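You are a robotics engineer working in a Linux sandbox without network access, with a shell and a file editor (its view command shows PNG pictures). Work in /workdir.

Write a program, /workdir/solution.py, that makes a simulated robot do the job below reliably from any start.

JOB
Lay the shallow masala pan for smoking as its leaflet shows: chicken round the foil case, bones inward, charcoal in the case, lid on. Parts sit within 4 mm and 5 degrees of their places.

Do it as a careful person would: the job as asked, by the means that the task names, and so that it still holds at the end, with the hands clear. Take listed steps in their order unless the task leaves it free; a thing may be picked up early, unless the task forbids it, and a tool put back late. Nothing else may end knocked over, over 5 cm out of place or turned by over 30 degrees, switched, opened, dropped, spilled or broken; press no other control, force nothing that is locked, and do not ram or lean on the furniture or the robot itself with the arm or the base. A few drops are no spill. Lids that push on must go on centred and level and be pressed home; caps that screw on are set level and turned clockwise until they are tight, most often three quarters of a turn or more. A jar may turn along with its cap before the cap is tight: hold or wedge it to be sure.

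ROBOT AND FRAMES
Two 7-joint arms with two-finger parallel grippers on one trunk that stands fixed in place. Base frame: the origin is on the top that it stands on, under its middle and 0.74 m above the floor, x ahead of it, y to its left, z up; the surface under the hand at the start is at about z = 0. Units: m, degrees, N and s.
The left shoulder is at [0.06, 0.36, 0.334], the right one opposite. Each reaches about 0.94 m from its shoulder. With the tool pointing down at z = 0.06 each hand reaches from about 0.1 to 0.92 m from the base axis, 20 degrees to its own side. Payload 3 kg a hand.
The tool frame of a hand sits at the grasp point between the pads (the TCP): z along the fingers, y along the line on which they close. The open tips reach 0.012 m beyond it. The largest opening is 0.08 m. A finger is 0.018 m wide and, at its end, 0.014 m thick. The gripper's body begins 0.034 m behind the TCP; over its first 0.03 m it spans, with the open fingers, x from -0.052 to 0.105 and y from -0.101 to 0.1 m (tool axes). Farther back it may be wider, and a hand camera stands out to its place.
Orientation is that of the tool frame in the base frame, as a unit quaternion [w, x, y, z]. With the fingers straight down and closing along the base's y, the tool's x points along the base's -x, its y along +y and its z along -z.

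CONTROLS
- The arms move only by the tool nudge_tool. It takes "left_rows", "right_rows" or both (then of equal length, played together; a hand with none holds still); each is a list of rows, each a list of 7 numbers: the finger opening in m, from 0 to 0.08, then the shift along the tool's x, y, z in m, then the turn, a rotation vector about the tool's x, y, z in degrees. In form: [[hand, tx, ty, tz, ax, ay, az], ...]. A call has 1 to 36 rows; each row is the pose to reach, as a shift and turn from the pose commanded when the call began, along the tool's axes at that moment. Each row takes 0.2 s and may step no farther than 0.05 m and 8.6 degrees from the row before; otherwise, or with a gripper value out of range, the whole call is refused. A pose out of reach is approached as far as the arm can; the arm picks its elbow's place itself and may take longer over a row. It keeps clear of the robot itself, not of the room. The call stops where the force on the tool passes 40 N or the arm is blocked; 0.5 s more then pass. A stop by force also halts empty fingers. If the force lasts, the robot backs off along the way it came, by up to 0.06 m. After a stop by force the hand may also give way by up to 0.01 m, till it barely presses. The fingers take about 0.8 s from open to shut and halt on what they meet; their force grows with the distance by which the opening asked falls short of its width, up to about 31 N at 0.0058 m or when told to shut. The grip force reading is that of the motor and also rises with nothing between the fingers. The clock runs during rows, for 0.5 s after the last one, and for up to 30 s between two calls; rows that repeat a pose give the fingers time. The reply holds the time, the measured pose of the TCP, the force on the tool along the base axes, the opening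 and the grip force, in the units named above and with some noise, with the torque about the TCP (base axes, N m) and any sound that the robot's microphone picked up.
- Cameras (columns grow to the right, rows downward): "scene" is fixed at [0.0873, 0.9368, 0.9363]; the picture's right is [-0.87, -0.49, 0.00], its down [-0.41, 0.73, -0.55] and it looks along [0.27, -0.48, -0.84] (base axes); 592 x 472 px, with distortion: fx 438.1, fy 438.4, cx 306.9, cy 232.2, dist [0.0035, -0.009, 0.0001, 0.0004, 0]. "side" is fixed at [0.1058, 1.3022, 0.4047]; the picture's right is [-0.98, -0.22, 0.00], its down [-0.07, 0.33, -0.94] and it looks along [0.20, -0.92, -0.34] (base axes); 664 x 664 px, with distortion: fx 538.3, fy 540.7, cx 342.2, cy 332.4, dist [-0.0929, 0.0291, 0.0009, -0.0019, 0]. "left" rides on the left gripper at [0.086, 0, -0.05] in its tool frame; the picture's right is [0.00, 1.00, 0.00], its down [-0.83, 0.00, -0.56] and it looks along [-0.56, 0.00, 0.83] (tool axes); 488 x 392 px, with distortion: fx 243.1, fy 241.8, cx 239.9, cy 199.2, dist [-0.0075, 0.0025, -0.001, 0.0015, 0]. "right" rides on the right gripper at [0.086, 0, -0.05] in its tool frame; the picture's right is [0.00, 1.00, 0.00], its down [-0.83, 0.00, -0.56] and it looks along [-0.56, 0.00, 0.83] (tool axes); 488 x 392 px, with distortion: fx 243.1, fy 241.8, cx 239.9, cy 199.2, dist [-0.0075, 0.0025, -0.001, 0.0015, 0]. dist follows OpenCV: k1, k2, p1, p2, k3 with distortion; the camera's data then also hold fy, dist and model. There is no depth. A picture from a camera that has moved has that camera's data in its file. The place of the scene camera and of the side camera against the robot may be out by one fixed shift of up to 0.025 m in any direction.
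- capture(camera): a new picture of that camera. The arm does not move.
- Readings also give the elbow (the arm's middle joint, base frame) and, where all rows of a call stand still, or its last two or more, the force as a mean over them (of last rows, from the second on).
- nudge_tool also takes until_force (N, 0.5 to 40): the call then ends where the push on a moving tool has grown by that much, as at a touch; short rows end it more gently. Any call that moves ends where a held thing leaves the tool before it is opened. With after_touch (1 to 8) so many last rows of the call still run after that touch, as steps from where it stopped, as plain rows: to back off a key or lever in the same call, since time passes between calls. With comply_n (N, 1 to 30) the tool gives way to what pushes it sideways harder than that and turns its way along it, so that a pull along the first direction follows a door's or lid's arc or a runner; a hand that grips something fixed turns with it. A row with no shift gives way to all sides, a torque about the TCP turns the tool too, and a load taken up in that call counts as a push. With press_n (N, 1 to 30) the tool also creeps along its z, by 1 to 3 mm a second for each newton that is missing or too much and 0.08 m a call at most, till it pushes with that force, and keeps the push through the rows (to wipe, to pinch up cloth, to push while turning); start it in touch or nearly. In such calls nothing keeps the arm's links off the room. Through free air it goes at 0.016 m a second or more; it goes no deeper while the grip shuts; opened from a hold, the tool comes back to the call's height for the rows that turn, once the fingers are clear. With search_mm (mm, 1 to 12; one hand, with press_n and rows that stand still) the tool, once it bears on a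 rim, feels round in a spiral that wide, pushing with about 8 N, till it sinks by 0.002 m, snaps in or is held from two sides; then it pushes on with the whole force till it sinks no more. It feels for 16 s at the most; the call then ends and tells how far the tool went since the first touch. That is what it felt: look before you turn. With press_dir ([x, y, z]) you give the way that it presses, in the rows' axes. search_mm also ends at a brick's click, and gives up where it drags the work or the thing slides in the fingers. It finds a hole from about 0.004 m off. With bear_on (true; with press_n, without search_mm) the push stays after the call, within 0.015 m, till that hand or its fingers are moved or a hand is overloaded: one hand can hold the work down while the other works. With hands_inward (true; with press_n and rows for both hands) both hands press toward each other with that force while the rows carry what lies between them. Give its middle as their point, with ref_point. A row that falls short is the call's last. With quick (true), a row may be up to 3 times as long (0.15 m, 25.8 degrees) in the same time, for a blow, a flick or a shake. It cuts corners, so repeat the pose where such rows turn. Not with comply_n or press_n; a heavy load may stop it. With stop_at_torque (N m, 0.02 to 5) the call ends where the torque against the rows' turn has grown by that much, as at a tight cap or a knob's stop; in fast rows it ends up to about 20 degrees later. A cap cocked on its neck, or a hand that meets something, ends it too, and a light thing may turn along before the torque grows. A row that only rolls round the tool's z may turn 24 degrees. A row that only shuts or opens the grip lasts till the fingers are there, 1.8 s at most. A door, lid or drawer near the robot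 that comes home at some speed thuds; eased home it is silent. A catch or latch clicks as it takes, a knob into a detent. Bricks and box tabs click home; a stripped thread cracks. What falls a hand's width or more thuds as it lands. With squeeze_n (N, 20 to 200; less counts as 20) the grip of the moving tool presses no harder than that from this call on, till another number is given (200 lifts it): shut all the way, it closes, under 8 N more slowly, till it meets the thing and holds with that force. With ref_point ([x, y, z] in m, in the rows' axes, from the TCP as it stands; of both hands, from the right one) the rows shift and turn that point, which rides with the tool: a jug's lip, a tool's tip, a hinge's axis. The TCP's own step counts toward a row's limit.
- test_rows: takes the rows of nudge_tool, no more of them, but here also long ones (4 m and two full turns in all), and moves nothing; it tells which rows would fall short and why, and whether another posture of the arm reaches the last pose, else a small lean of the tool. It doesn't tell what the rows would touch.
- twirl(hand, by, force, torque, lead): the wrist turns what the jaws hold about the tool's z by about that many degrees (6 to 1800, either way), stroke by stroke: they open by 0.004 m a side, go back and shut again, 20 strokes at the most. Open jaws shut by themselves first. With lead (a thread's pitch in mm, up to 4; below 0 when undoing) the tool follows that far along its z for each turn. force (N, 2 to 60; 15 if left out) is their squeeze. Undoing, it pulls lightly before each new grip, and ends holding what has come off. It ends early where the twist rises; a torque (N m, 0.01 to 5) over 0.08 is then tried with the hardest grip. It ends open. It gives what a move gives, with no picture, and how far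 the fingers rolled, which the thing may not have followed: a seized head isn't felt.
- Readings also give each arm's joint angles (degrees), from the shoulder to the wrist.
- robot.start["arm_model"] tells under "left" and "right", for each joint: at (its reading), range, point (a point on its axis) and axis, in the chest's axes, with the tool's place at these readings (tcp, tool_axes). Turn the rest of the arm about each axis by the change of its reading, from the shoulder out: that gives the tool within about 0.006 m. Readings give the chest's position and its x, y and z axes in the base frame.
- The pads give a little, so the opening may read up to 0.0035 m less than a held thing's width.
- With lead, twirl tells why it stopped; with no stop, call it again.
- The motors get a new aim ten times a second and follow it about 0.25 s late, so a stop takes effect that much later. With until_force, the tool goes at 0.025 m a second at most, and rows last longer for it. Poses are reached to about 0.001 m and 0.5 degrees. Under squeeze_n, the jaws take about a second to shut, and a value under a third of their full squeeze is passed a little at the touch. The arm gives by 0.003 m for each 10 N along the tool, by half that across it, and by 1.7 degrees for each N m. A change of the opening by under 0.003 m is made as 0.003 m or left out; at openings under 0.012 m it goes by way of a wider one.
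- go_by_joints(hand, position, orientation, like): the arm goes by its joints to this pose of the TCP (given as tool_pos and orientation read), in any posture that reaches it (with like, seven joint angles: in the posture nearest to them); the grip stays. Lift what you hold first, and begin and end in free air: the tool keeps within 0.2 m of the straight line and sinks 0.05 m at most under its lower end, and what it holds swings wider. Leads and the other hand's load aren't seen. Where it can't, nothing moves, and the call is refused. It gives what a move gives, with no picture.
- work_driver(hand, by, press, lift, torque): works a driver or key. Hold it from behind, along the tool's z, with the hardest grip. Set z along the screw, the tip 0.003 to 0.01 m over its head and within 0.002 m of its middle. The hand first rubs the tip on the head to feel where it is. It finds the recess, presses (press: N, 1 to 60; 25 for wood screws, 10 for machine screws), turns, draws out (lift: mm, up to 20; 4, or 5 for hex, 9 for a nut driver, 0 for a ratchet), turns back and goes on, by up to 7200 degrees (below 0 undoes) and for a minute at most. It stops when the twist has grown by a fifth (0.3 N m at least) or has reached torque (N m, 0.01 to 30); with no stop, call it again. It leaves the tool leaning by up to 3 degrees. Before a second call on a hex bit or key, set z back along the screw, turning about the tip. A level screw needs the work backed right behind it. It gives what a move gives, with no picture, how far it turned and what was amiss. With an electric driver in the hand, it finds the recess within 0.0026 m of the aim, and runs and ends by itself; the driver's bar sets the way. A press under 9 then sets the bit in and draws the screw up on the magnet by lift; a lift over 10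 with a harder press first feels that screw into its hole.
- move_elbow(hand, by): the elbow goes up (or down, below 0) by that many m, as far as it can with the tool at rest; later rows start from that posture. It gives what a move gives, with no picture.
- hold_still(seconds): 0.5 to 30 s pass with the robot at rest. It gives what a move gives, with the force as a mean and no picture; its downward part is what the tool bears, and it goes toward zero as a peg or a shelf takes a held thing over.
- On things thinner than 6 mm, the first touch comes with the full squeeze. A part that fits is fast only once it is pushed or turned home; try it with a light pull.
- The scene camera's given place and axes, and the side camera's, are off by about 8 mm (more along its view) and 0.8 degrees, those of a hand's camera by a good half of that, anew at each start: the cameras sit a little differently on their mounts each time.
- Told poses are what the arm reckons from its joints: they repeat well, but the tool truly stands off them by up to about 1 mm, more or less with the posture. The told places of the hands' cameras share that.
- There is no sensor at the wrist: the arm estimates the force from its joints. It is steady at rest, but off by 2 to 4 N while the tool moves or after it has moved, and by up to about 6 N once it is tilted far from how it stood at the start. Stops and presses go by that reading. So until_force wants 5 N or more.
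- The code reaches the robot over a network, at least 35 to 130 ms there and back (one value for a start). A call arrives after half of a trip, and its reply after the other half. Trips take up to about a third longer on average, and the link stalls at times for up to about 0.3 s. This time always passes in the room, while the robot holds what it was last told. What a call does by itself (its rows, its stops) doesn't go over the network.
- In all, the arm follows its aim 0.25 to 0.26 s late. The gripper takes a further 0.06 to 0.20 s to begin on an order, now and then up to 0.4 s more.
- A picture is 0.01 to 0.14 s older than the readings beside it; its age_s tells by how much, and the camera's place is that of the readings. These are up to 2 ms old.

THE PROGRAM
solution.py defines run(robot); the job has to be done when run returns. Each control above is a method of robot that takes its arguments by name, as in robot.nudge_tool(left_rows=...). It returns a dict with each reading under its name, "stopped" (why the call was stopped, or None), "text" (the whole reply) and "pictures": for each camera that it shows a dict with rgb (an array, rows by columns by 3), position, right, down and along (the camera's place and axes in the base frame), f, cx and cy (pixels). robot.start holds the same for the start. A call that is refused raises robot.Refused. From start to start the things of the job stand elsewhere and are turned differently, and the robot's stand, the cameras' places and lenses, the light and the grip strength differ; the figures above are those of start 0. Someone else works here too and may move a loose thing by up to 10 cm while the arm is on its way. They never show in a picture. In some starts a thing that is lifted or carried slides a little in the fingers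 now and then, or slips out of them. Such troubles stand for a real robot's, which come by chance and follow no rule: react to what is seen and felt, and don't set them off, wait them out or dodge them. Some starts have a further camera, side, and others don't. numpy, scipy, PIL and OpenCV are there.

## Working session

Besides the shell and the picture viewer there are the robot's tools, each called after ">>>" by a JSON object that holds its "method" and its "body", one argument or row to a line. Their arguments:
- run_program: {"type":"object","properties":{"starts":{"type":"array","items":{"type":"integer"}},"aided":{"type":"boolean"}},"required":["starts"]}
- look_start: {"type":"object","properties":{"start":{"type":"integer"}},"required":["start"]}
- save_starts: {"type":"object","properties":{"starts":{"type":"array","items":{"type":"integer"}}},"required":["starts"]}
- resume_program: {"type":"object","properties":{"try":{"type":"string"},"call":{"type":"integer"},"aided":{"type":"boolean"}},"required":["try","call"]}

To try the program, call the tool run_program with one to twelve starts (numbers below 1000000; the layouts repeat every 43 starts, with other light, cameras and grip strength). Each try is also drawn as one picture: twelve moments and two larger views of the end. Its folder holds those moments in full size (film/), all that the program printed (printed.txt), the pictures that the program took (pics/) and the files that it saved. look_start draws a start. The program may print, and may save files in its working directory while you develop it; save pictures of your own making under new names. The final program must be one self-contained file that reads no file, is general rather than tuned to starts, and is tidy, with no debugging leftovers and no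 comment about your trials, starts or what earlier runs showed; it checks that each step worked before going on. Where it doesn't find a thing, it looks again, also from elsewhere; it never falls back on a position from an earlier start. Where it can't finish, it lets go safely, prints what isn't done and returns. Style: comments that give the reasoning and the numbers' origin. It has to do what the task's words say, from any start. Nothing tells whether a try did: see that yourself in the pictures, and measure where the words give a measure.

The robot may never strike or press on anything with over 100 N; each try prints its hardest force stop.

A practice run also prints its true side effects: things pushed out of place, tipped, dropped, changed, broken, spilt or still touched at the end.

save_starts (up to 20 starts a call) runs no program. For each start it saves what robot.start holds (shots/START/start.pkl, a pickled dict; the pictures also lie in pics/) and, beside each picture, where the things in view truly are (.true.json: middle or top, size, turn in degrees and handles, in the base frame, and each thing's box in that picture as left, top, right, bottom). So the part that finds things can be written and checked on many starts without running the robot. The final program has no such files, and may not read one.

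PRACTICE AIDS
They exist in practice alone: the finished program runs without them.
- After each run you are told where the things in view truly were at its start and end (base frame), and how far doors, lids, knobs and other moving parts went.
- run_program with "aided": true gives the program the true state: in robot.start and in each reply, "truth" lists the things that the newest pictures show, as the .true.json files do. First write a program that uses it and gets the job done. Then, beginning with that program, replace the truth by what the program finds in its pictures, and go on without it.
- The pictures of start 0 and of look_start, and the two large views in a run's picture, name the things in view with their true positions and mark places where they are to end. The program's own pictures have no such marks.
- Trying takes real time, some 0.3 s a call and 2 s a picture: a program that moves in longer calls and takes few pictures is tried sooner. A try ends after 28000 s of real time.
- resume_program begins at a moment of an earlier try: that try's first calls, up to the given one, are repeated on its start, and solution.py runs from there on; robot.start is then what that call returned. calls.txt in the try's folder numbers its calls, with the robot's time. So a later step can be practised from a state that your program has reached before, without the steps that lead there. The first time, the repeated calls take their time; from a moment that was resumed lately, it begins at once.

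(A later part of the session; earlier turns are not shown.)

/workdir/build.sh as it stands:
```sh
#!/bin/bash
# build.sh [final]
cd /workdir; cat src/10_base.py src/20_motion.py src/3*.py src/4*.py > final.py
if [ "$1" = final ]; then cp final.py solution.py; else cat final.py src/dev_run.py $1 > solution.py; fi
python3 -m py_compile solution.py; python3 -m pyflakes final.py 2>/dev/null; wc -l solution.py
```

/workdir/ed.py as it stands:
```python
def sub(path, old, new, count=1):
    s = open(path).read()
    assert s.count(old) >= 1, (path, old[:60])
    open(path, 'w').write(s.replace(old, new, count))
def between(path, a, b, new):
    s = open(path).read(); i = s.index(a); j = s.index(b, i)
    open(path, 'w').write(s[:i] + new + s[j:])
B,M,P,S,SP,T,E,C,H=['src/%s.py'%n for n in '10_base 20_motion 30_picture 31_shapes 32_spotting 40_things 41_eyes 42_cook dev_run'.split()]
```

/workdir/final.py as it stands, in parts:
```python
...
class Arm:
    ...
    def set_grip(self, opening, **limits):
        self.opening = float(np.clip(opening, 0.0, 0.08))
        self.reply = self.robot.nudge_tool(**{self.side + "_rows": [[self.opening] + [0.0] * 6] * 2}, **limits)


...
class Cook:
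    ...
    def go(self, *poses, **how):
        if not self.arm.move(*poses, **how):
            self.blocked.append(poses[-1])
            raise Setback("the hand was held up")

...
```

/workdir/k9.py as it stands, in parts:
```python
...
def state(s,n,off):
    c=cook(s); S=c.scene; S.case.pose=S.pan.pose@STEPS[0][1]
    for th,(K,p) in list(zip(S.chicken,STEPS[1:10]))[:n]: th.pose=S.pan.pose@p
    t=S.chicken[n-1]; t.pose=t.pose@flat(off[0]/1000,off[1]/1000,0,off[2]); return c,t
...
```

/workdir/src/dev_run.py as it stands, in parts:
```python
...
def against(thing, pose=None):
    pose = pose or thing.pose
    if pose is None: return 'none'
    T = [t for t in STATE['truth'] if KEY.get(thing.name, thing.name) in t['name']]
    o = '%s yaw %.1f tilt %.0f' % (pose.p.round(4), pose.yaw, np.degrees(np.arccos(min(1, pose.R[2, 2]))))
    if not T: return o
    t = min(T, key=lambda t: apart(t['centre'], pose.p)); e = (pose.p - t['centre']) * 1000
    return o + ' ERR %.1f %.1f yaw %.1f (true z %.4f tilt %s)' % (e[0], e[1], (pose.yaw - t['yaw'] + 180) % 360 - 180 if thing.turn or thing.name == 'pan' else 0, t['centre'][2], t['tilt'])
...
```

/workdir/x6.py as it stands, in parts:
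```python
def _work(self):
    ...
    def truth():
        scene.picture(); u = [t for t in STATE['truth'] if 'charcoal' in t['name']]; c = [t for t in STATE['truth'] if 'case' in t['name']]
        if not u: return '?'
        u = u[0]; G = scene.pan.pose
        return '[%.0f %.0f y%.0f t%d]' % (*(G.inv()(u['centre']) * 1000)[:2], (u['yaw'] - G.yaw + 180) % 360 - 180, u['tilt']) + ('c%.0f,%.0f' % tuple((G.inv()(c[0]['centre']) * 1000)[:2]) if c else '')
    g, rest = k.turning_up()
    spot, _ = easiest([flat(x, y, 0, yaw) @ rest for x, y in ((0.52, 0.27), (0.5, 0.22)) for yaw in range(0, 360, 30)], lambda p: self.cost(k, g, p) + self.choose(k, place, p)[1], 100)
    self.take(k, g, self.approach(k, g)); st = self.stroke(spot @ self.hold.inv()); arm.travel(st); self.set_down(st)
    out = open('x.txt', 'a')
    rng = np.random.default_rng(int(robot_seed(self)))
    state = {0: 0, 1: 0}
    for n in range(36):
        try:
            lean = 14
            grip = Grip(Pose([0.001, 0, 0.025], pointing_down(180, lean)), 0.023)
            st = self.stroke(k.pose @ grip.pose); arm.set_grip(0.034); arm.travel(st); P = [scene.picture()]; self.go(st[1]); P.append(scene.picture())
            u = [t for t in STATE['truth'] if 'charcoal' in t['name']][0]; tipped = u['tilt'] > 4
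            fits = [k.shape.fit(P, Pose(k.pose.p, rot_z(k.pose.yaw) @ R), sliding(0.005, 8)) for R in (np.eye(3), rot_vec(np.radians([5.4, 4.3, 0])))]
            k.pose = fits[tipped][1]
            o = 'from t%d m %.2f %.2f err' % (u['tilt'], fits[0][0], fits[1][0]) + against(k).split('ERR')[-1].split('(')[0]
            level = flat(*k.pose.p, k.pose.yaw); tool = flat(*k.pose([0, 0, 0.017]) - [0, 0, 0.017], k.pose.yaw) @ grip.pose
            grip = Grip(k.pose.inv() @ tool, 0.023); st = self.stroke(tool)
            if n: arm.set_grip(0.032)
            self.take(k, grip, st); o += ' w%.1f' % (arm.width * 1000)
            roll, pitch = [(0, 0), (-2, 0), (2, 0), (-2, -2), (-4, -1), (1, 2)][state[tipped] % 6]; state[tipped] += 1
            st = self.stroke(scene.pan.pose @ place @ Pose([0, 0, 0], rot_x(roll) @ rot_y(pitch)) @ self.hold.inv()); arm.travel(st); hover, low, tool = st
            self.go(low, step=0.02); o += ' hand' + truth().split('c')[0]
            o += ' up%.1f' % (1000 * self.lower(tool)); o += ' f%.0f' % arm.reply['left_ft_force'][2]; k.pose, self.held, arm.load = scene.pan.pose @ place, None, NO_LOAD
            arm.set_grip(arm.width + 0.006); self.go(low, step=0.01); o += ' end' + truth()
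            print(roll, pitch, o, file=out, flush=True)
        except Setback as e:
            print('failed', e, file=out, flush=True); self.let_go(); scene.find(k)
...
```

>>> {"method": "run_program", "body": {
  "starts": [6,49],
  "aided": true
}}

```text
start 6: the program ran to its end; ended at 944 s after 929 calls; force stops 0; side effects: none; picture: runs/047_start6/film.png
truly, at the start (base frame, m): shallow masala pan middle [0.312, 0.502, 0.038], turned 5.0 degrees; marinated drumstick middle [0.243, 0.866, 0.019], turned 1.0 degrees; marinated drumstick middle [0.249, 0.798, 0.019], turned 1.0 degrees; marinated thigh chunk middle [0.254, 0.73, 0.02], turned 1.0 degrees; marinated drumstick middle [0.341, 0.874, 0.019], turned 5.0 degrees; marinated drumstick middle [0.346, 0.806, 0.019], turned 5.0 degrees; marinated thigh chunk middle [0.351, 0.738, 0.02], turned 5.0 degrees; marinated drumstick middle [0.439, 0.882, 0.019], turned 9.0 degrees; marinated drumstick middle [0.444, 0.815, 0.019], turned 9.0 degrees; marinated thigh chunk middle [0.449, 0.747, 0.02], turned 9.0 degrees; pleated foil case middle [0.676, 0.266, 0.015], turned 11.0 degrees; charcoal chunk middle [0.499, 0.149, 0.012], turned 53.0 degrees; domed pan lid middle [0.263, 0.184, 0.029], turned 92.0 degrees; green tikka cube middle [0.446, -0.005, 0.026], turned -83.0 degrees; green tikka cube middle [0.446, -0.075, 0.026], turned -97.0 degrees; green tikka cube middle [0.446, -0.145, 0.026], turned -90.0 degrees
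truly, at the end (base frame, m): shallow masala pan middle [0.312, 0.502, 0.038], turned 5.0 degrees; marinated drumstick middle [0.243, 0.866, 0.019], turned 1.0 degrees; marinated drumstick middle [0.249, 0.798, 0.019], turned 1.0 degrees; marinated thigh chunk middle [0.254, 0.73, 0.02], turned 1.0 degrees; marinated drumstick middle [0.341, 0.874, 0.019], turned 5.0 degrees; marinated drumstick middle [0.346, 0.806, 0.019], turned 5.0 degrees; marinated thigh chunk middle [0.351, 0.738, 0.02], turned 5.0 degrees; marinated drumstick middle [0.439, 0.882, 0.019], turned 9.0 degrees; marinated drumstick middle [0.444, 0.815, 0.019], turned 9.0 degrees; marinated thigh chunk middle [0.449, 0.747, 0.02], turned 9.0 degrees; pleated foil case middle [0.315, 0.502, 0.023], turned -161.0 degrees; charcoal chunk middle [0.314, 0.501, 0.028], turned 5.0 degrees; domed pan lid middle [0.263, 0.184, 0.029], turned 92.0 degrees; steel chicken tray middle [0.345, 0.805, 0.006], turned -85.0 degrees; smoking leaflet middle [0.624, 0.713, 0.133], turned -91.0 degrees; chilli cup middle [0.245, -0.79, 0.021], turned -90.0 degrees
truly, parts that move: light switch rocker turns from -7 (shut) to 7 (open) degrees: 7 at the start, 7 to 7 on the way, 7 at the end

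start 49: the program ran to its end; ended at 1028 s after 954 calls; force stops 0; side effects: none; picture: runs/047_start49/film.png
truly, at the start (base frame, m): shallow masala pan middle [0.312, 0.502, 0.038], turned 5.0 degrees; marinated drumstick middle [0.243, 0.866, 0.019], turned 1.0 degrees; marinated drumstick middle [0.249, 0.798, 0.019], turned 1.0 degrees; marinated thigh chunk middle [0.254, 0.73, 0.02], turned 1.0 degrees; marinated drumstick middle [0.341, 0.874, 0.019], turned 5.0 degrees; marinated drumstick middle [0.346, 0.806, 0.019], turned 5.0 degrees; marinated thigh chunk middle [0.351, 0.738, 0.02], turned 5.0 degrees; marinated drumstick middle [0.439, 0.882, 0.019], turned 9.0 degrees; marinated drumstick middle [0.444, 0.815, 0.019], turned 9.0 degrees; marinated thigh chunk middle [0.449, 0.747, 0.02], turned 9.0 degrees; pleated foil case middle [0.676, 0.266, 0.015], turned 11.0 degrees; charcoal chunk middle [0.499, 0.149, 0.012], turned 53.0 degrees; domed pan lid middle [0.263, 0.184, 0.029], turned 92.0 degrees; green tikka cube middle [0.446, -0.005, 0.026], turned -83.0 degrees; green tikka cube middle [0.446, -0.075, 0.026], turned -97.0 degrees; green tikka cube middle [0.446, -0.145, 0.026], turned -90.0 degrees
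truly, at the end (base frame, m): shallow masala pan middle [0.312, 0.502, 0.038], turned 5.0 degrees; marinated drumstick middle [0.243, 0.866, 0.019], turned 1.0 degrees; marinated drumstick middle [0.249, 0.798, 0.019], turned 1.0 degrees; marinated thigh chunk middle [0.254, 0.73, 0.02], turned 1.0 degrees; marinated drumstick middle [0.341, 0.874, 0.019], turned 5.0 degrees; marinated drumstick middle [0.346, 0.806, 0.019], turned 5.0 degrees; marinated thigh chunk middle [0.351, 0.738, 0.02], turned 5.0 degrees; marinated drumstick middle [0.439, 0.882, 0.019], turned 9.0 degrees; marinated drumstick middle [0.444, 0.815, 0.019], turned 9.0 degrees; marinated thigh chunk middle [0.449, 0.747, 0.02], turned 9.0 degrees; pleated foil case middle [0.312, 0.505, 0.023], turned 141.0 degrees; charcoal chunk middle [0.312, 0.502, 0.028], turned 5.0 degrees; domed pan lid middle [0.263, 0.184, 0.029], turned 92.0 degrees; steel chicken tray middle [0.345, 0.805, 0.006], turned -85.0 degrees; smoking leaflet middle [0.624, 0.713, 0.133], turned -91.0 degrees; chilli cup middle [0.245, -0.79, 0.021], turned -90.0 degrees
truly, parts that move: light switch rocker turns from -7 (shut) to 7 (open) degrees: 7 at the start, 7 to 7 on the way, 7 at the end
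foil case: it is not where it was
```

```bash
cd /workdir && cat runs/047*/x.txt | sed 's/  */ /g' | sort -k4,4 -k1,2n -s
```

```text
-4 -1 from t0 m 1.11 0.84 err -1.9 0.6 yaw 1.5 w22.2 hand[1 -2 y-1 t5] up0.5 f3 end[1 -3 y-1 t0]c-1,2
-4 -1 from t0 m 1.09 0.80 err -0.9 -0.2 yaw 0.0 w22.2 hand[2 -1 y-1 t3] up0.4 f4 end[3 -1 y2 t0]c0,2
-4 -1 from t0 m 1.07 0.79 err -0.9 -0.0 yaw 0.4 w22.2 hand[1 0 y0 t4] up0.3 f4 end[2 -1 y0 t0]c1,3
-4 -1 from t0 m 0.86 0.73 err -1.3 -0.9 yaw -0.1 w22.4 hand[2 0 y0 t1] up0.3 f3 end[3 -0 y0 t0]c2,-3
-4 -1 from t0 m 0.95 0.80 err -1.5 -0.5 yaw 0.1 w22.4 hand[1 -1 y-1 t2] up0.5 f0 end[3 -0 y1 t7]c3,1
-4 -1 from t0 m 0.92 0.78 err -2.1 -0.4 yaw 0.1 w22.4 hand[1 1 y-1 t2] up-0.0 f4 end[3 -1 y0 t7]c4,-0
-2 0 from t0 m 1.11 0.85 err -1.4 -0.2 yaw 1.2 w22.2 hand[1 -1 y-1 t1] up0.3 f4 end[3 0 y0 t0]c0,3
-2 -2 from t0 m 1.06 0.82 err -1.6 0.6 yaw 1.1 w22.2 hand[1 -2 y-1 t3] up0.4 f4 end[3 -2 y-1 t7]c0,2
-2 0 from t0 m 1.11 0.87 err -1.6 -0.1 yaw 1.5 w22.4 hand[2 0 y-1 t2] up0.1 f5 end[1 -1 y-1 t0]c0,4
-2 -2 from t0 m 0.99 0.78 err -2.0 0.4 yaw -0.6 w22.2 hand[1 -2 y0 t2] up0.1 f4 end[2 -2 y1 t7]c0,4
-2 0 from t0 m 1.12 0.84 err -1.2 0.3 yaw 1.0 w22.2 hand[2 -1 y-1 t1] up0.2 f4 end[1 -1 y-1 t0]c1,1
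-2 -2 from t0 m 1.07 0.86 err -1.2 0.0 yaw -1.3 w22.2 hand[1 0 y0 t2] up0.5 f4 end[2 -2 y1 t7]c1,3
-2 0 from t0 m 0.91 0.78 err -1.4 -0.8 yaw -0.1 w22.4 hand[0 -1 y0 t1] up0.5 f2 end[2 -1 y0 t0]c2,-2
-2 -2 from t0 m 0.87 0.72 err -1.1 -0.8 yaw -0.1 w22.4 hand[1 0 y0 t1] up0.4 f2 end[2 0 y0 t0]c2,-2
-2 0 from t0 m 0.92 0.77 err -1.3 -0.9 yaw 0.2 w22.4 hand[2 0 y-1 t2] up0.6 f3 end[1 0 y-1 t0]c1,-2
-2 -2 from t0 m 0.93 0.81 err -0.8 -1.0 yaw -0.8 w22.4 hand[1 0 y0 t2] up0.1 f2 end[3 1 y1 t0]c2,-1
-2 0 from t0 m 1.00 0.85 err -1.4 -0.4 yaw 0.8 w22.1 hand[1 0 y-1 t2] up0.4 f4 end[2 -2 y0 t7]c4,1
-2 -2 from t0 m 1.04 0.88 err -1.4 -0.1 yaw 0.2 w22.1 hand[2 -1 y0 t2] up0.1 f2 end[4 -2 y0 t7]c4,-0
0 0 from t0 m 1.16 0.83 err -1.9 -0.3 yaw 1.2 w22.2 hand[1 0 y-2 t0] up0.1 f4 end[1 -1 y-1 t0]c0,3
0 0 from t0 m 1.13 0.84 err -1.3 -0.4 yaw -0.4 w22.2 hand[1 -1 y-1 t1] up-0.0 f4 end[3 -3 y0 t7]c-1,2
0 0 from t0 m 1.14 0.82 err -1.5 -0.2 yaw 1.6 w22.4 hand[2 -1 y-2 t0] up0.1 f3 end[1 -1 y-2 t0]c0,2
0 0 from t0 m 1.01 0.77 err -1.4 0.3 yaw 0.2 w22.2 hand[2 0 y0 t0] up-0.1 f4 end[1 -1 y0 t0]c1,2
0 0 from t0 m 1.80 1.64 err 0.7 -1.3 yaw -0.1 w22.4 hand[2 -1 y0 t2] up-0.2 f2 end[3 -2 y0 t7]c3,-0
0 0 from t0 m 0.86 0.74 err -2.0 -0.0 yaw 0.7 w22.4 hand[1 0 y-1 t2] up0.1 f2 end[2 0 y-1 t0]c1,-2
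0 0 from t0 m 1.09 0.88 err -1.1 -0.8 yaw 0.8 w22.4 hand[2 -1 y-1 t1] up-0.1 f2 end[2 0 y-1 t0]c4,1
1 2 from t0 m 1.05 0.83 err -1.4 0.6 yaw -1.0 w22.2 hand[1 0 y0 t3] up0.0 f4 end[0 1 y0 t0]c-1,2
1 2 from t0 m 1.13 0.88 err -1.7 -0.2 yaw -0.3 w22.2 hand[2 -1 y0 t4] up0.2 f4 end[0 2 y-1 t0]c0,2
1 2 from t0 m 1.02 0.79 err -1.4 -0.6 yaw -1.0 w22.2 hand[2 -1 y0 t3] up0.5 f3 end[2 -2 y0 t7]c1,3
1 2 from t0 m 0.86 0.70 err -1.4 -1.0 yaw -0.1 w22.4 hand[1 -1 y-1 t4] up0.1 f3 end[1 -2 y0 t7]c1,-2
1 2 from t0 m 0.97 0.83 err -2.0 -0.5 yaw -1.3 w22.4 hand[2 -1 y0 t3] up0.4 f2 end[1 0 y1 t0]c4,1
2 0 from t0 m 1.07 0.83 err -1.9 0.1 yaw 1.4 w22.0 hand[2 -1 y-1 t3] up0.0 f3 end[2 -1 y0 t7]c0,3
2 0 from t0 m 0.97 0.77 err -0.8 -0.4 yaw 0.2 w22.2 hand[2 -1 y0 t1] up0.2 f3 end[1 -1 y0 t0]c0,4
2 0 from t0 m 1.05 0.79 err -1.3 0.3 yaw 1.6 w22.2 hand[2 -1 y-1 t2] up-0.1 f4 end[3 -1 y-1 t7]c1,1
2 0 from t0 m 0.96 0.79 err -2.0 0.0 yaw 0.5 w22.4 hand[2 0 y0 t5] up-0.1 f3 end[3 -0 y-1 t7]c2,-2
2 0 from t0 m 0.92 0.79 err -1.1 -0.3 yaw 0.3 w22.1 hand[1 0 y0 t4] up-0.2 f3 end[2 -2 y0 t7]c1,-2
2 0 from t0 m 1.11 0.95 err -1.2 -0.6 yaw 1.0 w22.4 hand[1 0 y0 t4] up0.0 f5 end[2 -1 y0 t7]c4,-0
-4 -1 from t7 m 1.14 1.08 err -1.4 0.3 yaw 1.0 w22.4 hand[2 -1 y-2 t4] up0.7 f4 end[0 1 y-5 t7]c0,4
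-4 -1 from t7 m 1.25 1.22 err -1.5 0.4 yaw 1.0 w22.4 hand[1 -1 y-1 t3] up1.0 f4 end[3 2 y0 t0]c0,4
-4 -1 from t7 m 1.05 1.00 err -1.4 0.3 yaw 0.7 w22.4 hand[1 -1 y-1 t3] up0.3 f5 end[1 -2 y0 t0]c1,2
-4 -1 from t7 m 0.94 0.94 err -1.5 -0.1 yaw -0.6 w22.4 hand[2 -1 y-1 t2] up0.7 f4 end[2 0 y-2 t0]c1,-2
-4 -1 from t7 m 0.92 0.96 err -1.4 -0.1 yaw 0.3 w22.4 hand[1 0 y-1 t4] up0.5 f3 end[3 -2 y-1 t7]c4,-0
-4 -1 from t7 m 1.00 1.00 err -2.1 -0.4 yaw -0.5 w22.4 hand[1 -1 y-1 t4] up0.8 f3 end[4 -1 y-3 t7]c4,1
-2 0 from t7 m 1.11 1.07 err -1.8 0.2 yaw -0.1 w22.2 hand[1 -1 y-1 t2] up0.7 f4 end[3 -2 y-1 t7]c3,1
-2 -2 from t7 m 1.14 1.08 err -1.7 -0.1 yaw -0.4 w22.4 hand[1 -1 y-1 t2] up0.3 f2 end[3 -1 y-2 t7]c3,1
-2 0 from t7 m 1.16 1.12 err -1.2 -0.3 yaw 0.4 w22.4 hand[1 -1 y-1 t1] up-0.2 f3 end[2 -2 y0 t7]c0,2
-2 -2 from t7 m 1.13 1.11 err -1.6 0.4 yaw -0.1 w22.4 hand[2 -1 y-1 t3] up0.1 f5 end[2 -2 y-1 t0]c0,2
-2 0 from t7 m 1.19 1.12 err -1.9 -0.1 yaw -0.5 w22.4 hand[1 -1 y-1 t1] up0.6 f3 end[2 1 y-3 t0]c1,3
-2 -2 from t7 m 1.15 1.04 err -1.3 -0.1 yaw -0.2 w22.4 hand[1 -1 y0 t2] up0.4 f3 end[1 0 y-1 t0]c1,2
-2 0 from t7 m 0.88 0.92 err -1.8 -0.8 yaw -0.0 w22.4 hand[2 -1 y-1 t2] up0.1 f0 end[4 -1 y-1 t7]c3,-1
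-2 -2 from t7 m 0.82 0.85 err -1.8 -0.4 yaw -1.2 w22.4 hand[1 -1 y0 t4] up0.7 f4 end[2 0 y1 t0]c2,-2
-2 0 from t7 m 0.83 0.85 err -2.0 -0.9 yaw 0.1 w22.4 hand[1 -1 y-2 t1] up0.7 f3 end[5 1 y-1 t7]c2,1
-2 -2 from t7 m 0.96 1.02 err -1.4 -0.3 yaw -0.9 w22.4 hand[1 -1 y-1 t2] up0.5 f1 end[5 -0 y2 t7]c4,-0
-2 0 from t7 m 0.88 0.87 err -1.8 -0.3 yaw 0.9 w22.4 hand[2 0 y-2 t1] up-0.2 f2 end[3 2 y0 t0]c4,1
-2 -2 from t7 m 1.02 1.03 err -2.2 -0.7 yaw -0.7 w22.4 hand[1 0 y-2 t3] up-0.1 f2 end[3 -3 y-1 t7]c4,-0
0 0 from t7 m 1.87 1.92 err -0.7 -1.0 yaw -0.9 w22.4 hand[2 -1 y1 t1] up0.3 f3 end[4 -2 y1 t7]c3,0
0 0 from t7 m 1.13 1.04 err -1.2 0.3 yaw -0.5 w22.2 hand[1 -1 y-1 t1] up-0.0 f3 end[1 -1 y-1 t0]c0,3
0 0 from t7 m 1.24 1.15 err -2.0 -0.2 yaw 0.3 w22.4 hand[2 -1 y-2 t1] up0.9 f5 end[3 -2 y0 t7]c0,1
0 0 from t7 m 0.92 0.96 err -1.4 -0.6 yaw -0.0 w22.4 hand[1 -1 y-2 t1] up-0.2 f2 end[4 -1 y-1 t7]c3,-1
0 0 from t7 m 0.96 0.96 err -2.1 -0.9 yaw -0.2 w22.4 hand[1 -1 y-2 t2] up-0.1 f4 end[4 -0 y-2 t7]c1,-2
0 0 from t7 m 0.99 0.99 err -1.4 -0.1 yaw -0.1 w22.4 hand[1 -2 y-1 t0] up-0.1 f4 end[4 -1 y-1 t7]c3,-0
0 0 from t7 m 0.91 0.94 err -1.7 -0.9 yaw 0.9 w22.4 hand[1 -1 y-1 t1] up0.2 f3 end[3 1 y-2 t0]c4,-1
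1 2 from t7 m 1.11 1.04 err -1.6 0.3 yaw -0.2 w22.4 hand[2 0 y-1 t2] up0.8 f4 end[1 0 y-1 t0]c0,3
1 2 from t7 m 1.01 0.97 err -1.5 -0.5 yaw -2.0 w22.4 hand[1 -1 y0 t2] up1.2 f3 end[0 1 y1 t0]c0,3
1 2 from t7 m 0.90 0.96 err -1.3 -0.3 yaw 0.5 w22.4 hand[2 -1 y0 t2] up0.2 f3 end[2 -2 y-1 t7]c1,-2
1 2 from t7 m 1.00 1.01 err -1.6 -0.5 yaw 0.4 w22.4 hand[2 -1 y-2 t3] up-0.1 f2 end[2 -2 y-2 t7]c4,-1
1 2 from t7 m 0.93 0.96 err -1.6 -0.2 yaw -0.8 w22.4 hand[1 -2 y0 t1] up0.6 f2 end[1 -1 y0 t0]c4,-0
2 0 from t7 m 1.12 1.06 err -1.0 -0.2 yaw 0.4 w22.2 hand[2 -1 y-1 t2] up0.4 f4 end[3 -1 y0 t7]c3,0
2 0 from t7 m 1.11 1.06 err -1.5 -0.3 yaw 0.1 w22.2 hand[1 -1 y-1 t3] up0.8 f3 end[3 -2 y0 t7]c0,2
2 0 from t7 m 1.14 1.09 err -1.0 0.3 yaw 0.8 w22.2 hand[1 -1 y-1 t3] up0.1 f6 end[2 -2 y-1 t7]c1,2
2 0 from t7 m 0.90 0.92 err -1.8 -0.7 yaw -0.8 w22.4 hand[1 -2 y-1 t3] up0.0 f2 end[2 1 y-1 t0]c2,-2
2 0 from t7 m 0.87 0.89 err -2.2 -0.1 yaw -0.4 w22.4 hand[2 -1 y0 t2] up-0.0 f3 end[2 -1 y0 t0]c2,-1
2 0 from t7 m 0.99 0.98 err -1.4 0.1 yaw -0.4 w22.4 hand[3 -1 y-1 t3] up0.2 f1 end[2 0 y-1 t0]c4,-0
```

```bash
cd /workdir && python3 - <<'EOF'
from ed import *
sub('x6.py',"roll, pitch = [(0, 0), (-2, 0), (2, 0), (-2, -2), (-4, -1), (1, 2)][state[tipped] % 6]; state[tipped] += 1","roll, pitch = [(-1, 0), (-3, -2)][n // 3 % 2]; cage = (1.0, 1.7, 2.4)[n % 3]")
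sub('x6.py',"arm.set_grip(arm.width + 0.006); self.go(low, step=0.01)","arm.set_grip(arm.width + cage / 1000); o += ' cage%.1f/%.0f' % (arm.width * 1000, arm.reply['left_grasp_force']) + truth().split('c')[0]; arm.set_grip(arm.width + 0.0045); self.go(low, step=0.01)")
sub('x6.py',"print(roll, pitch, o,","print(cage, roll, o,")
sub('x6.py',"o = 'from t%d m %.2f %.2f err' % (u['tilt'], fits[0][0], fits[1][0]) + against(k).split('ERR')[-1].split('(')[0]","o = 'from t%d' % u['tilt']")
sub('x6.py',"range(36)","range(24)")
EOF
./build.sh x6.py
```

```text
1651 solution.py
```

>>> {"method": "run_program", "body": {
  "starts": [6,49],
  "aided": true
}}

```text
start 6: the program ran to its end; ended at 768 s after 733 calls; force stops 0; side effects: none; picture: runs/048_start6/film.png
truly, at the start (base frame, m): shallow masala pan middle [0.312, 0.502, 0.038], turned 5.0 degrees; marinated drumstick middle [0.243, 0.866, 0.019], turned 1.0 degrees; marinated drumstick middle [0.249, 0.798, 0.019], turned 1.0 degrees; marinated thigh chunk middle [0.254, 0.73, 0.02], turned 1.0 degrees; marinated drumstick middle [0.341, 0.874, 0.019], turned 5.0 degrees; marinated drumstick middle [0.346, 0.806, 0.019], turned 5.0 degrees; marinated thigh chunk middle [0.351, 0.738, 0.02], turned 5.0 degrees; marinated drumstick middle [0.439, 0.882, 0.019], turned 9.0 degrees; marinated drumstick middle [0.444, 0.815, 0.019], turned 9.0 degrees; marinated thigh chunk middle [0.449, 0.747, 0.02], turned 9.0 degrees; pleated foil case middle [0.676, 0.266, 0.015], turned 11.0 degrees; charcoal chunk middle [0.499, 0.149, 0.012], turned 53.0 degrees; domed pan lid middle [0.263, 0.184, 0.029], turned 92.0 degrees; green tikka cube middle [0.446, -0.005, 0.026], turned -83.0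 degrees; green tikka cube middle [0.446, -0.075, 0.026], turned -97.0 degrees; green tikka cube middle [0.446, -0.145, 0.026], turned -90.0 degrees
truly, at the end (base frame, m): shallow masala pan middle [0.312, 0.502, 0.038], turned 5.0 degrees; marinated drumstick middle [0.243, 0.866, 0.019], turned 1.0 degrees; marinated drumstick middle [0.249, 0.798, 0.019], turned 1.0 degrees; marinated thigh chunk middle [0.254, 0.73, 0.02], turned 1.0 degrees; marinated drumstick middle [0.341, 0.874, 0.019], turned 5.0 degrees; marinated drumstick middle [0.346, 0.806, 0.019], turned 5.0 degrees; marinated thigh chunk middle [0.351, 0.738, 0.02], turned 5.0 degrees; marinated drumstick middle [0.439, 0.882, 0.019], turned 9.0 degrees; marinated drumstick middle [0.444, 0.815, 0.019], turned 9.0 degrees; marinated thigh chunk middle [0.449, 0.747, 0.02], turned 9.0 degrees; pleated foil case middle [0.315, 0.497, 0.023], turned 70.0 degrees; charcoal chunk middle [0.315, 0.502, 0.028], turned 7.0 degrees; domed pan lid middle [0.263, 0.184, 0.029], turned 92.0 degrees; steel chicken tray middle [0.345, 0.805, 0.006], turned -85.0 degrees; smoking leaflet middle [0.624, 0.713, 0.133], turned -91.0 degrees; chilli cup middle [0.245, -0.79, 0.021], turned -90.0 degrees
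truly, parts that move: light switch rocker turns from -7 (shut) to 7 (open) degrees: 7 at the start, 7 to 7 on the way, 7 at the end
foil case: it is not where it was

start 49: the program ran to its end; ended at 791 s after 715 calls; force stops 0; side effects: none; picture: runs/048_start49/film.png
truly, at the start (base frame, m): shallow masala pan middle [0.312, 0.502, 0.038], turned 5.0 degrees; marinated drumstick middle [0.243, 0.866, 0.019], turned 1.0 degrees; marinated drumstick middle [0.249, 0.798, 0.019], turned 1.0 degrees; marinated thigh chunk middle [0.254, 0.73, 0.02], turned 1.0 degrees; marinated drumstick middle [0.341, 0.874, 0.019], turned 5.0 degrees; marinated drumstick middle [0.346, 0.806, 0.019], turned 5.0 degrees; marinated thigh chunk middle [0.351, 0.738, 0.02], turned 5.0 degrees; marinated drumstick middle [0.439, 0.882, 0.019], turned 9.0 degrees; marinated drumstick middle [0.444, 0.815, 0.019], turned 9.0 degrees; marinated thigh chunk middle [0.449, 0.747, 0.02], turned 9.0 degrees; pleated foil case middle [0.676, 0.266, 0.015], turned 11.0 degrees; charcoal chunk middle [0.499, 0.149, 0.012], turned 53.0 degrees; domed pan lid middle [0.263, 0.184, 0.029], turned 92.0 degrees; green tikka cube middle [0.446, -0.005, 0.026], turned -83.0 degrees; green tikka cube middle [0.446, -0.075, 0.026], turned -97.0 degrees; green tikka cube middle [0.446, -0.145, 0.026], turned -90.0 degrees
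truly, at the end (base frame, m): shallow masala pan middle [0.312, 0.502, 0.038], turned 5.0 degrees; marinated drumstick middle [0.243, 0.866, 0.019], turned 1.0 degrees; marinated drumstick middle [0.249, 0.798, 0.019], turned 1.0 degrees; marinated thigh chunk middle [0.254, 0.73, 0.02], turned 1.0 degrees; marinated drumstick middle [0.341, 0.874, 0.019], turned 5.0 degrees; marinated drumstick middle [0.346, 0.806, 0.019], turned 5.0 degrees; marinated thigh chunk middle [0.351, 0.738, 0.02], turned 5.0 degrees; marinated drumstick middle [0.439, 0.882, 0.019], turned 9.0 degrees; marinated drumstick middle [0.444, 0.815, 0.019], turned 9.0 degrees; marinated thigh chunk middle [0.449, 0.747, 0.02], turned 9.0 degrees; pleated foil case middle [0.315, 0.512, 0.023], turned -154.0 degrees; charcoal chunk middle [0.313, 0.501, 0.028], turned 4.0 degrees; domed pan lid middle [0.263, 0.184, 0.029], turned 92.0 degrees; steel chicken tray middle [0.345, 0.805, 0.006], turned -85.0 degrees; smoking leaflet middle [0.624, 0.713, 0.133], turned -91.0 degrees; chilli cup middle [0.245, -0.79, 0.021], turned -90.0 degrees
truly, parts that move: light switch rocker turns from -7 (shut) to 7 (open) degrees: 7 at the start, 7 to 7 on the way, 7 at the end
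```

```bash
cd /workdir && cat runs/048*/x.txt | sed 's/  */ /g' | sort -k1,2n -s
```

```text
1.0 -1 from t7 w22.4 hand[1 1 y0 t0] up0.3 f3 cage23.8/1[3 0 y0 t5] end[4 0 y0 t7]c3,2
1.0 -3 from t0 w22.4 hand[1 -1 y-1 t4] up0.6 f3 cage23.6/0[3 0 y2 t0] end[4 -2 y2 t7]c4,3
1.0 -1 from t0 w22.2 hand[0 -0 y-1 t1] up0.5 f4 cage23.4/0[0 1 y-1 t0] end[0 1 y0 t0]c4,3
1.0 -3 from t7 w22.4 hand[0 -0 y-1 t3] up0.4 f2 cage23.8/1[2 0 y0 t4] end[2 0 y0 t7]c5,6
1.0 -1 from t2 w22.2 hand[1 -0 y1 t1] up0.0 f4 cage23.4/0[1 1 y-1 t2] end[1 1 y-1 t0]c5,6
1.0 -3 from t4 w22.2 hand[1 1 y1 t1] up0.1 f4 cage23.4/0[0 1 y0 t1] end[0 1 y0 t0]c5,6
1.0 -1 from t0 w22.2 hand[1 1 y-1 t1] up-0.1 f2 cage23.4/0[1 1 y-2 t1] end[2 -1 y-2 t3]c5,9
1.0 -3 from t0 w22.2 hand[1 -0 y-1 t4] up0.6 f5 cage23.4/0[1 1 y1 t0] end[1 -0 y1 t0]c5,8
1.0 -1 from t0 w22.4 hand[2 0 y0 t2] up0.0 f2 cage23.4/0[3 -1 y0 t2] end[3 0 y0 t0]c2,-1
1.0 -3 from t7 w22.4 hand[1 -2 y1 t7] up1.2 f4 cage23.4/0[3 -1 y0 t4] end[5 -3 y-1 t7]c3,-3
1.0 -1 from t7 w22.4 hand[1 -1 y0 t1] up0.2 f3 cage23.8/0[3 -1 y2 t1] end[5 -3 y3 t7]c3,-8
1.0 -3 from t7 w22.4 hand[1 0 y-1 t5] up0.3 f4 cage23.4/1[2 -2 y2 t3] end[3 -3 y1 t0]c3,-9
1.0 -1 from t7 w22.4 hand[2 -1 y0 t2] up0.6 f1 cage23.8/1[3 -1 y1 t4] end[4 -1 y1 t7]c3,-7
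1.0 -3 from t7 w22.4 hand[1 -1 y0 t3] up0.6 f5 cage23.8/0[4 -1 y0 t4] end[5 -3 y1 t7]c3,-9
1.0 -1 from t0 w22.4 hand[2 0 y2 t1] up0.4 f2 cage23.4/0[3 -1 y2 t2] end[4 -2 y3 t7]c2,-8
1.0 -3 from t0 w22.4 hand[3 0 y0 t0] up0.8 f1 cage23.4/0[3 0 y-1 t0] end[3 0 y-1 t0]c2,-8
1.7 -1 from t7 w22.4 hand[2 -1 y-2 t0] up0.1 f2 cage24.3/0[2 0 y-1 t3] end[3 -1 y-1 t7]c3,2
1.7 -3 from t7 w22.2 hand[1 -1 y-1 t4] up0.5 f5 cage24.3/0[2 -1 y0 t1] end[3 -3 y0 t7]c4,3
1.7 -1 from t0 w22.2 hand[1 -0 y-2 t1] up-0.3 f5 cage24.1/0[1 1 y0 t0] end[1 1 y0 t0]c5,4
1.7 -3 from t7 w22.4 hand[1 -0 y-1 t2] up0.6 f4 cage24.5/0[1 -0 y0 t0] end[1 -0 y0 t0]c5,5
1.7 -1 from t0 w22.2 hand[0 -0 y-1 t1] up0.8 f4 cage24.1/0[1 1 y-1 t1] end[1 1 y-1 t0]c5,7
1.7 -3 from t0 w22.2 hand[0 -0 y-1 t3] up0.5 f7 cage24.1/0[2 1 y1 t5] end[3 0 y1 t7]c5,8
1.7 -1 from t3 w22.2 hand[0 1 y1 t3] up0.0 f5 cage24.3/0[2 0 y1 t5] end[2 0 y1 t7]c6,9
1.7 -3 from t0 w22.4 hand[1 -0 y0 t3] up0.4 f4 cage24.3/0[1 -0 y1 t0] end[1 -0 y1 t0]c5,9
1.7 -1 from t0 w22.4 hand[1 -1 y-1 t1] up0.3 f3 cage24.4/0[2 0 y-1 t0] end[2 0 y-1 t0]c3,-1
1.7 -3 from t7 w22.4 hand[1 -1 y-2 t3] up0.7 f3 cage24.8/1[3 0 y-1 t2] end[2 -1 y-2 t7]c4,-5
1.7 -1 from t7 w22.4 hand[2 -1 y-2 t1] up0.5 f2 cage24.4/0[4 -2 y0 t0] end[5 -3 y0 t7]c3,-9
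1.7 -3 from t0 w22.1 hand[1 0 y0 t2] up0.4 f3 cage23.4/1[3 1 y2 t5] end[3 0 y2 t7]c3,-5
1.7 -1 from t7 w22.4 hand[1 -1 y-1 t0] up0.6 f2 cage24.4/0[3 -1 y-1 t3] end[3 -2 y-1 t7]c3,-6
1.7 -3 from t7 w22.4 hand[2 -1 y0 t4] up0.5 f4 cage24.4/0[4 -2 y0 t2] end[5 -4 y0 t7]c3,-9
1.7 -1 from t7 w22.4 hand[2 -2 y-1 t1] up0.3 f2 cage24.4/0[3 0 y-1 t1] end[5 -2 y-1 t7]c3,-8
1.7 -3 from t0 w22.4 hand[3 0 y1 t0] up-0.1 f0 cage24.4/0[3 0 y1 t0] end[3 0 y1 t0]c2,-7
2.4 -1 from t7 w22.2 hand[1 -0 y0 t0] up0.3 f3 cage24.3/0[1 -0 y0 t0] end[1 -0 y0 t0]c3,2
2.4 -3 from t7 w22.2 hand[0 -1 y-1 t3] up0.5 f4 cage24.3/0[2 0 y0 t0] end[2 0 y0 t0]c4,3
2.4 -1 from t0 w22.2 hand[0 -0 y0 t2] up0.6 f3 cage24.3/0[1 -0 y1 t1] end[2 -3 y1 t7]c5,4
2.4 -3 from t0 w22.2 hand[1 -1 y-1 t3] up0.6 f6 cage24.1/0[0 -0 y1 t0] end[1 -0 y1 t2]c5,5
2.4 -1 from t0 w22.2 hand[1 -0 y-1 t2] up0.1 f5 cage24.3/0[1 -0 y0 t1] end[2 -3 y0 t4]c6,7
2.4 -3 from t7 w22.4 hand[1 -0 y-1 t2] up0.2 f4 cage24.3/0[1 1 y-2 t1] end[1 1 y-2 t0]c5,9
2.4 -1 from t7 w22.4 hand[1 -0 y0 t0] up0.1 f4 cage24.3/0[1 -0 y0 t0] end[1 -0 y0 t0]c5,9
2.4 -3 from t0 w22.2 hand[1 -0 y-1 t3] up0.3 f6 cage24.1/0[1 -0 y-1 t1] end[2 -2 y-1 t3]c5,9
2.4 -1 from t0 w22.4 hand[2 0 y0 t3] up0.1 f2 cage24.8/0[4 -0 y1 t7] end[4 -0 y1 t7]c3,0
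2.4 -3 from t7 w22.4 hand[2 -2 y-1 t3] up1.0 f5 cage24.4/0[5 -1 y-1 t3] end[6 -2 y-2 t7]c4,-7
2.4 -1 from t7 w22.4 hand[2 -1 y-1 t1] up0.4 f4 cage24.8/0[4 -1 y1 t2] end[5 -1 y0 t7]c3,-7
2.4 -3 from t7 w22.4 hand[2 -1 y0 t4] up0.5 f3 cage24.4/0[3 -2 y3 t1] end[4 -3 y3 t7]c3,-8
2.4 -1 from t7 w22.8 hand[2 0 y-2 t3] up0.1 f2 cage27.7/0[2 1 y-3 t0] end[4 -1 y-2 t7]c2,-7
2.4 -3 from t7 w22.4 hand[1 0 y-1 t4] up0.1 f6 cage27.4/0[2 -2 y0 t0] end[2 -2 y2 t0]c2,-9
2.4 -1 from t7 w22.4 hand[1 -1 y-1 t0] up0.5 f2 cage24.4/0[2 -1 y-1 t0] end[2 -1 y-1 t0]c2,-8
2.4 -3 from t0 w22.4 hand[1 -1 y0 t3] up0.4 f2 cage25.4/0[4 -0 y2 t5] end[4 -0 y2 t7]c4,-5
```

```bash
cd /workdir && tail -78 runs/048_start49/dev.txt | grep -v picture | cut -c1-125 | head -52; tail -3 runs/048_start49/x.txt
```

```text
632 709s       nudge [0.3155, 0.5006, 0.1529] [87, 55, -101, 162, 54, 66, -61] [0.9, 0.0, 2.6] 0.0224   
634 710s       nudge [0.3098, 0.504, 0.1529] [86, 50, -105, 164, 56, 66, -68] [1.0, 0.3, 2.1] 0.0224   
635 712s       nudge [0.3111, 0.5033, 0.0921] [74, 43, -88, 163, 64, 54, -71] [-0.7, 1.4, 3.7] 0.0224   
637 714s       nudge [0.3104, 0.5034, 0.0608] [66, 43, -78, 161, 70, 51, -74] [0.3, 0.0, 3.2] 0.0224  {'until_force': 9} 
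638 715s       nudge [0.3116, 0.5038, 0.0526] [64, 43, -75, 160, 72, 50, -75] [1.5, 0.7, 3.8] 0.0224  {'until_force': 7} 
639 717s       nudge [0.3116, 0.5038, 0.0526] [64, 44, -75, 160, 72, 50, -75] [1.8, 1.2, 3.2] 0.0243   
641 718s       nudge [0.3116, 0.5038, 0.0525] [64, 44, -75, 160, 72, 50, -75] [1.7, 1.3, 3.2] 0.0283   
642 720s       nudge [0.311, 0.5035, 0.0927] [74, 43, -88, 163, 64, 54, -71] [0.4, 0.8, 1.8] 0.0283   
644 721s       nudge [0.311, 0.5035, 0.0926] [74, 43, -88, 163, 64, 54, -71] [0.4, 0.7, 1.8] 0.0344   
645 722s       go_by [0.3116, 0.502, 0.1534] [87, 56, -101, 162, 54, 66, -62] [0.2, 0.6, 2.1] 0.0344   
646 723s       nudge [0.3117, 0.5024, 0.1529] [87, 56, -101, 162, 54, 66, -62] [0.4, 0.9, 2.4] 0.0344   
649 725s       nudge [0.3118, 0.5028, 0.0925] [78, 50, -86, 162, 63, 56, -65] [0.6, 0.0, 4.2] 0.0344   
651 726s       nudge [0.3118, 0.5028, 0.0926] [78, 50, -86, 162, 63, 56, -65] [0.6, 0.0, 4.0] 0.0314   
652 727s       nudge [0.3124, 0.5034, 0.0924] [77, 50, -86, 162, 63, 57, -64] [0.1, -0.4, 4.2] 0.0314   
653 729s       nudge [0.3121, 0.5031, 0.0613] [71, 50, -76, 160, 69, 52, -66] [0.0, 0.4, 4.5] 0.0314  {'until_force': 9} 
654 730s       nudge [0.3116, 0.5029, 0.0527] [69, 50, -74, 160, 71, 52, -67] [0.4, -0.5, 3.4] 0.0314  {'until_force': 7} 
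655 732s       nudge [0.3116, 0.5029, 0.0527] [69, 50, -74, 160, 71, 52, -67] [0.3, -0.5, 3.4] 0.0222   
656 733s       nudge [0.3126, 0.5023, 0.1535] [87, 54, -102, 162, 53, 66, -60] [0.5, 0.3, 0.5] 0.0222   
658 734s       nudge [0.3101, 0.5038, 0.1519] [86, 52, -103, 163, 54, 65, -64] [0.1, 0.8, 2.4] 0.0222   
659 736s       nudge [0.3112, 0.5036, 0.0933] [76, 47, -87, 162, 64, 55, -68] [0.5, -0.6, 2.0] 0.0222   
661 738s       nudge [0.3102, 0.5037, 0.0603] [68, 46, -77, 161, 69, 50, -70] [0.0, 0.9, 2.6] 0.0222  {'until_force': 9} 
662 739s       nudge [0.3104, 0.5037, 0.0533] [66, 46, -74, 160, 70, 50, -71] [0.6, 1.3, 5.0] 0.0222  {'until_force': 7} 
663 740s       nudge [0.3103, 0.5037, 0.0531] [66, 46, -74, 160, 70, 50, -71] [0.5, 1.7, 2.5] 0.0234   
665 742s       nudge [0.3103, 0.5037, 0.0531] [66, 46, -74, 160, 70, 50, -71] [0.4, 1.6, 2.6] 0.0283   
666 743s       nudge [0.3101, 0.5033, 0.0927] [76, 46, -87, 163, 63, 55, -68] [0.0, 0.9, 2.1] 0.0283   
668 745s       nudge [0.3102, 0.5034, 0.0925] [76, 46, -87, 162, 63, 55, -68] [0.0, 0.9, 2.0] 0.0344   
669 746s       go_by [0.3116, 0.5023, 0.1533] [87, 56, -101, 162, 54, 66, -62] [0.7, -0.9, 1.7] 0.0344   
670 747s       nudge [0.3116, 0.5023, 0.1531] [87, 56, -101, 162, 54, 66, -62] [0.7, -0.9, 1.8] 0.0344   
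673 748s       nudge [0.3116, 0.5027, 0.0919] [77, 50, -85, 162, 63, 56, -65] [-2.3, 1.1, 4.0] 0.0344   
675 750s       nudge [0.3117, 0.5026, 0.0922] [78, 50, -86, 162, 63, 56, -65] [-2.1, 0.6, 4.2] 0.0314   
676 750s       nudge [0.3127, 0.503, 0.0934] [78, 50, -86, 162, 63, 56, -64] [-0.6, -0.1, 2.9] 0.0314   
677 752s       nudge [0.3124, 0.5022, 0.0611] [71, 50, -76, 160, 69, 53, -66] [0.1, 1.1, 2.1] 0.0314  {'until_force': 9} 
678 754s       nudge [0.3121, 0.5032, 0.0524] [69, 50, -74, 160, 70, 52, -67] [-0.1, -0.5, 3.0] 0.0314  {'until_force': 7} 
679 755s       nudge [0.3121, 0.5033, 0.0524] [68, 50, -74, 160, 70, 52, -67] [-0.3, -0.2, 3.1] 0.0224   
680 757s       nudge [0.3123, 0.5015, 0.1536] [88, 54, -102, 163, 53, 66, -60] [0.2, 0.8, 2.2] 0.0224   
682 758s       nudge [0.3106, 0.5042, 0.1514] [86, 52, -103, 163, 54, 65, -64] [1.5, -0.4, 2.2] 0.0224   
683 759s       nudge [0.3113, 0.5033, 0.093] [76, 47, -87, 162, 64, 55, -67] [0.4, -0.2, 2.4] 0.0224   
685 761s       nudge [0.3102, 0.5037, 0.0605] [68, 46, -77, 161, 69, 50, -70] [0.0, 0.5, 3.2] 0.0224  {'until_force': 9} 
686 762s       nudge [0.3108, 0.5039, 0.0528] [66, 46, -74, 160, 71, 49, -71] [0.2, 0.0, 4.2] 0.0224  {'until_force': 7} 
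687 764s       nudge [0.3108, 0.5038, 0.0516] [66, 46, -74, 160, 71, 49, -72] [0.5, -0.5, 2.3] 0.0243   
689 765s       nudge [0.3108, 0.5038, 0.052] [66, 46, -74, 160, 71, 49, -72] [0.5, 0.8, 3.0] 0.0283   
690 767s       nudge [0.3108, 0.5035, 0.0925] [76, 46, -87, 162, 63, 55, -67] [0.6, -0.6, 1.7] 0.0283   
692 768s       nudge [0.3108, 0.5035, 0.0924] [76, 46, -87, 162, 63, 55, -67] [0.8, -0.7, 1.7] 0.0344   
693 770s       go_by [0.3115, 0.5026, 0.1525] [87, 56, -101, 162, 54, 66, -62] [1.4, 1.0, 2.0] 0.0344   
694 770s       nudge [0.3115, 0.5028, 0.1534] [87, 56, -101, 162, 54, 66, -63] [1.0, 2.4, 1.6] 0.0344   
697 772s       nudge [0.3124, 0.5018, 0.0925] [78, 50, -86, 162, 63, 56, -64] [0.8, 0.9, 4.6] 0.0344   
699 773s       nudge [0.3124, 0.5018, 0.0927] [78, 50, -86, 162, 64, 56, -65] [0.8, 1.1, 4.3] 0.0314   
700 774s       nudge [0.3119, 0.5028, 0.0925] [78, 50, -86, 162, 63, 56, -63] [0.3, 1.7, 3.0] 0.0314   
701 776s       nudge [0.3119, 0.5023, 0.0613] [71, 50, -76, 160, 69, 53, -66] [-0.7, 0.4, 2.9] 0.0314  {'until_force': 9} 
702 777s       nudge [0.3125, 0.5027, 0.0527] [69, 50, -74, 160, 70, 52, -67] [-0.4, -0.4, 3.9] 0.0314  {'until_force': 7} 
703 778s       nudge [0.3122, 0.5024, 0.0528] [69, 50, -74, 160, 70, 52, -67] [-1.0, -0.6, 4.0] 0.0222   
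704 780s       nudge [0.3116, 0.5019, 0.1534] [87, 54, -102, 163, 53, 66, -60] [0.8, 1.5, 2.0] 0.0222   
1.0 -3 from t0 w22.2 hand[1 -0 y-1 t4] up0.6 f5 cage23.4/0[1 1 y1 t0] end[1 -0 y1 t0]c5,8
1.7 -3 from t0 w22.4 hand[1 -0 y0 t3] up0.4 f4 cage24.3/0[1 -0 y1 t0] end[1 -0 y1 t0]c5,9
2.4 -3 from t0 w22.2 hand[1 -0 y-1 t3] up0.3 f6 cage24.1/0[1 -0 y-1 t1] end[2 -2 y-1 t3]c5,9
```

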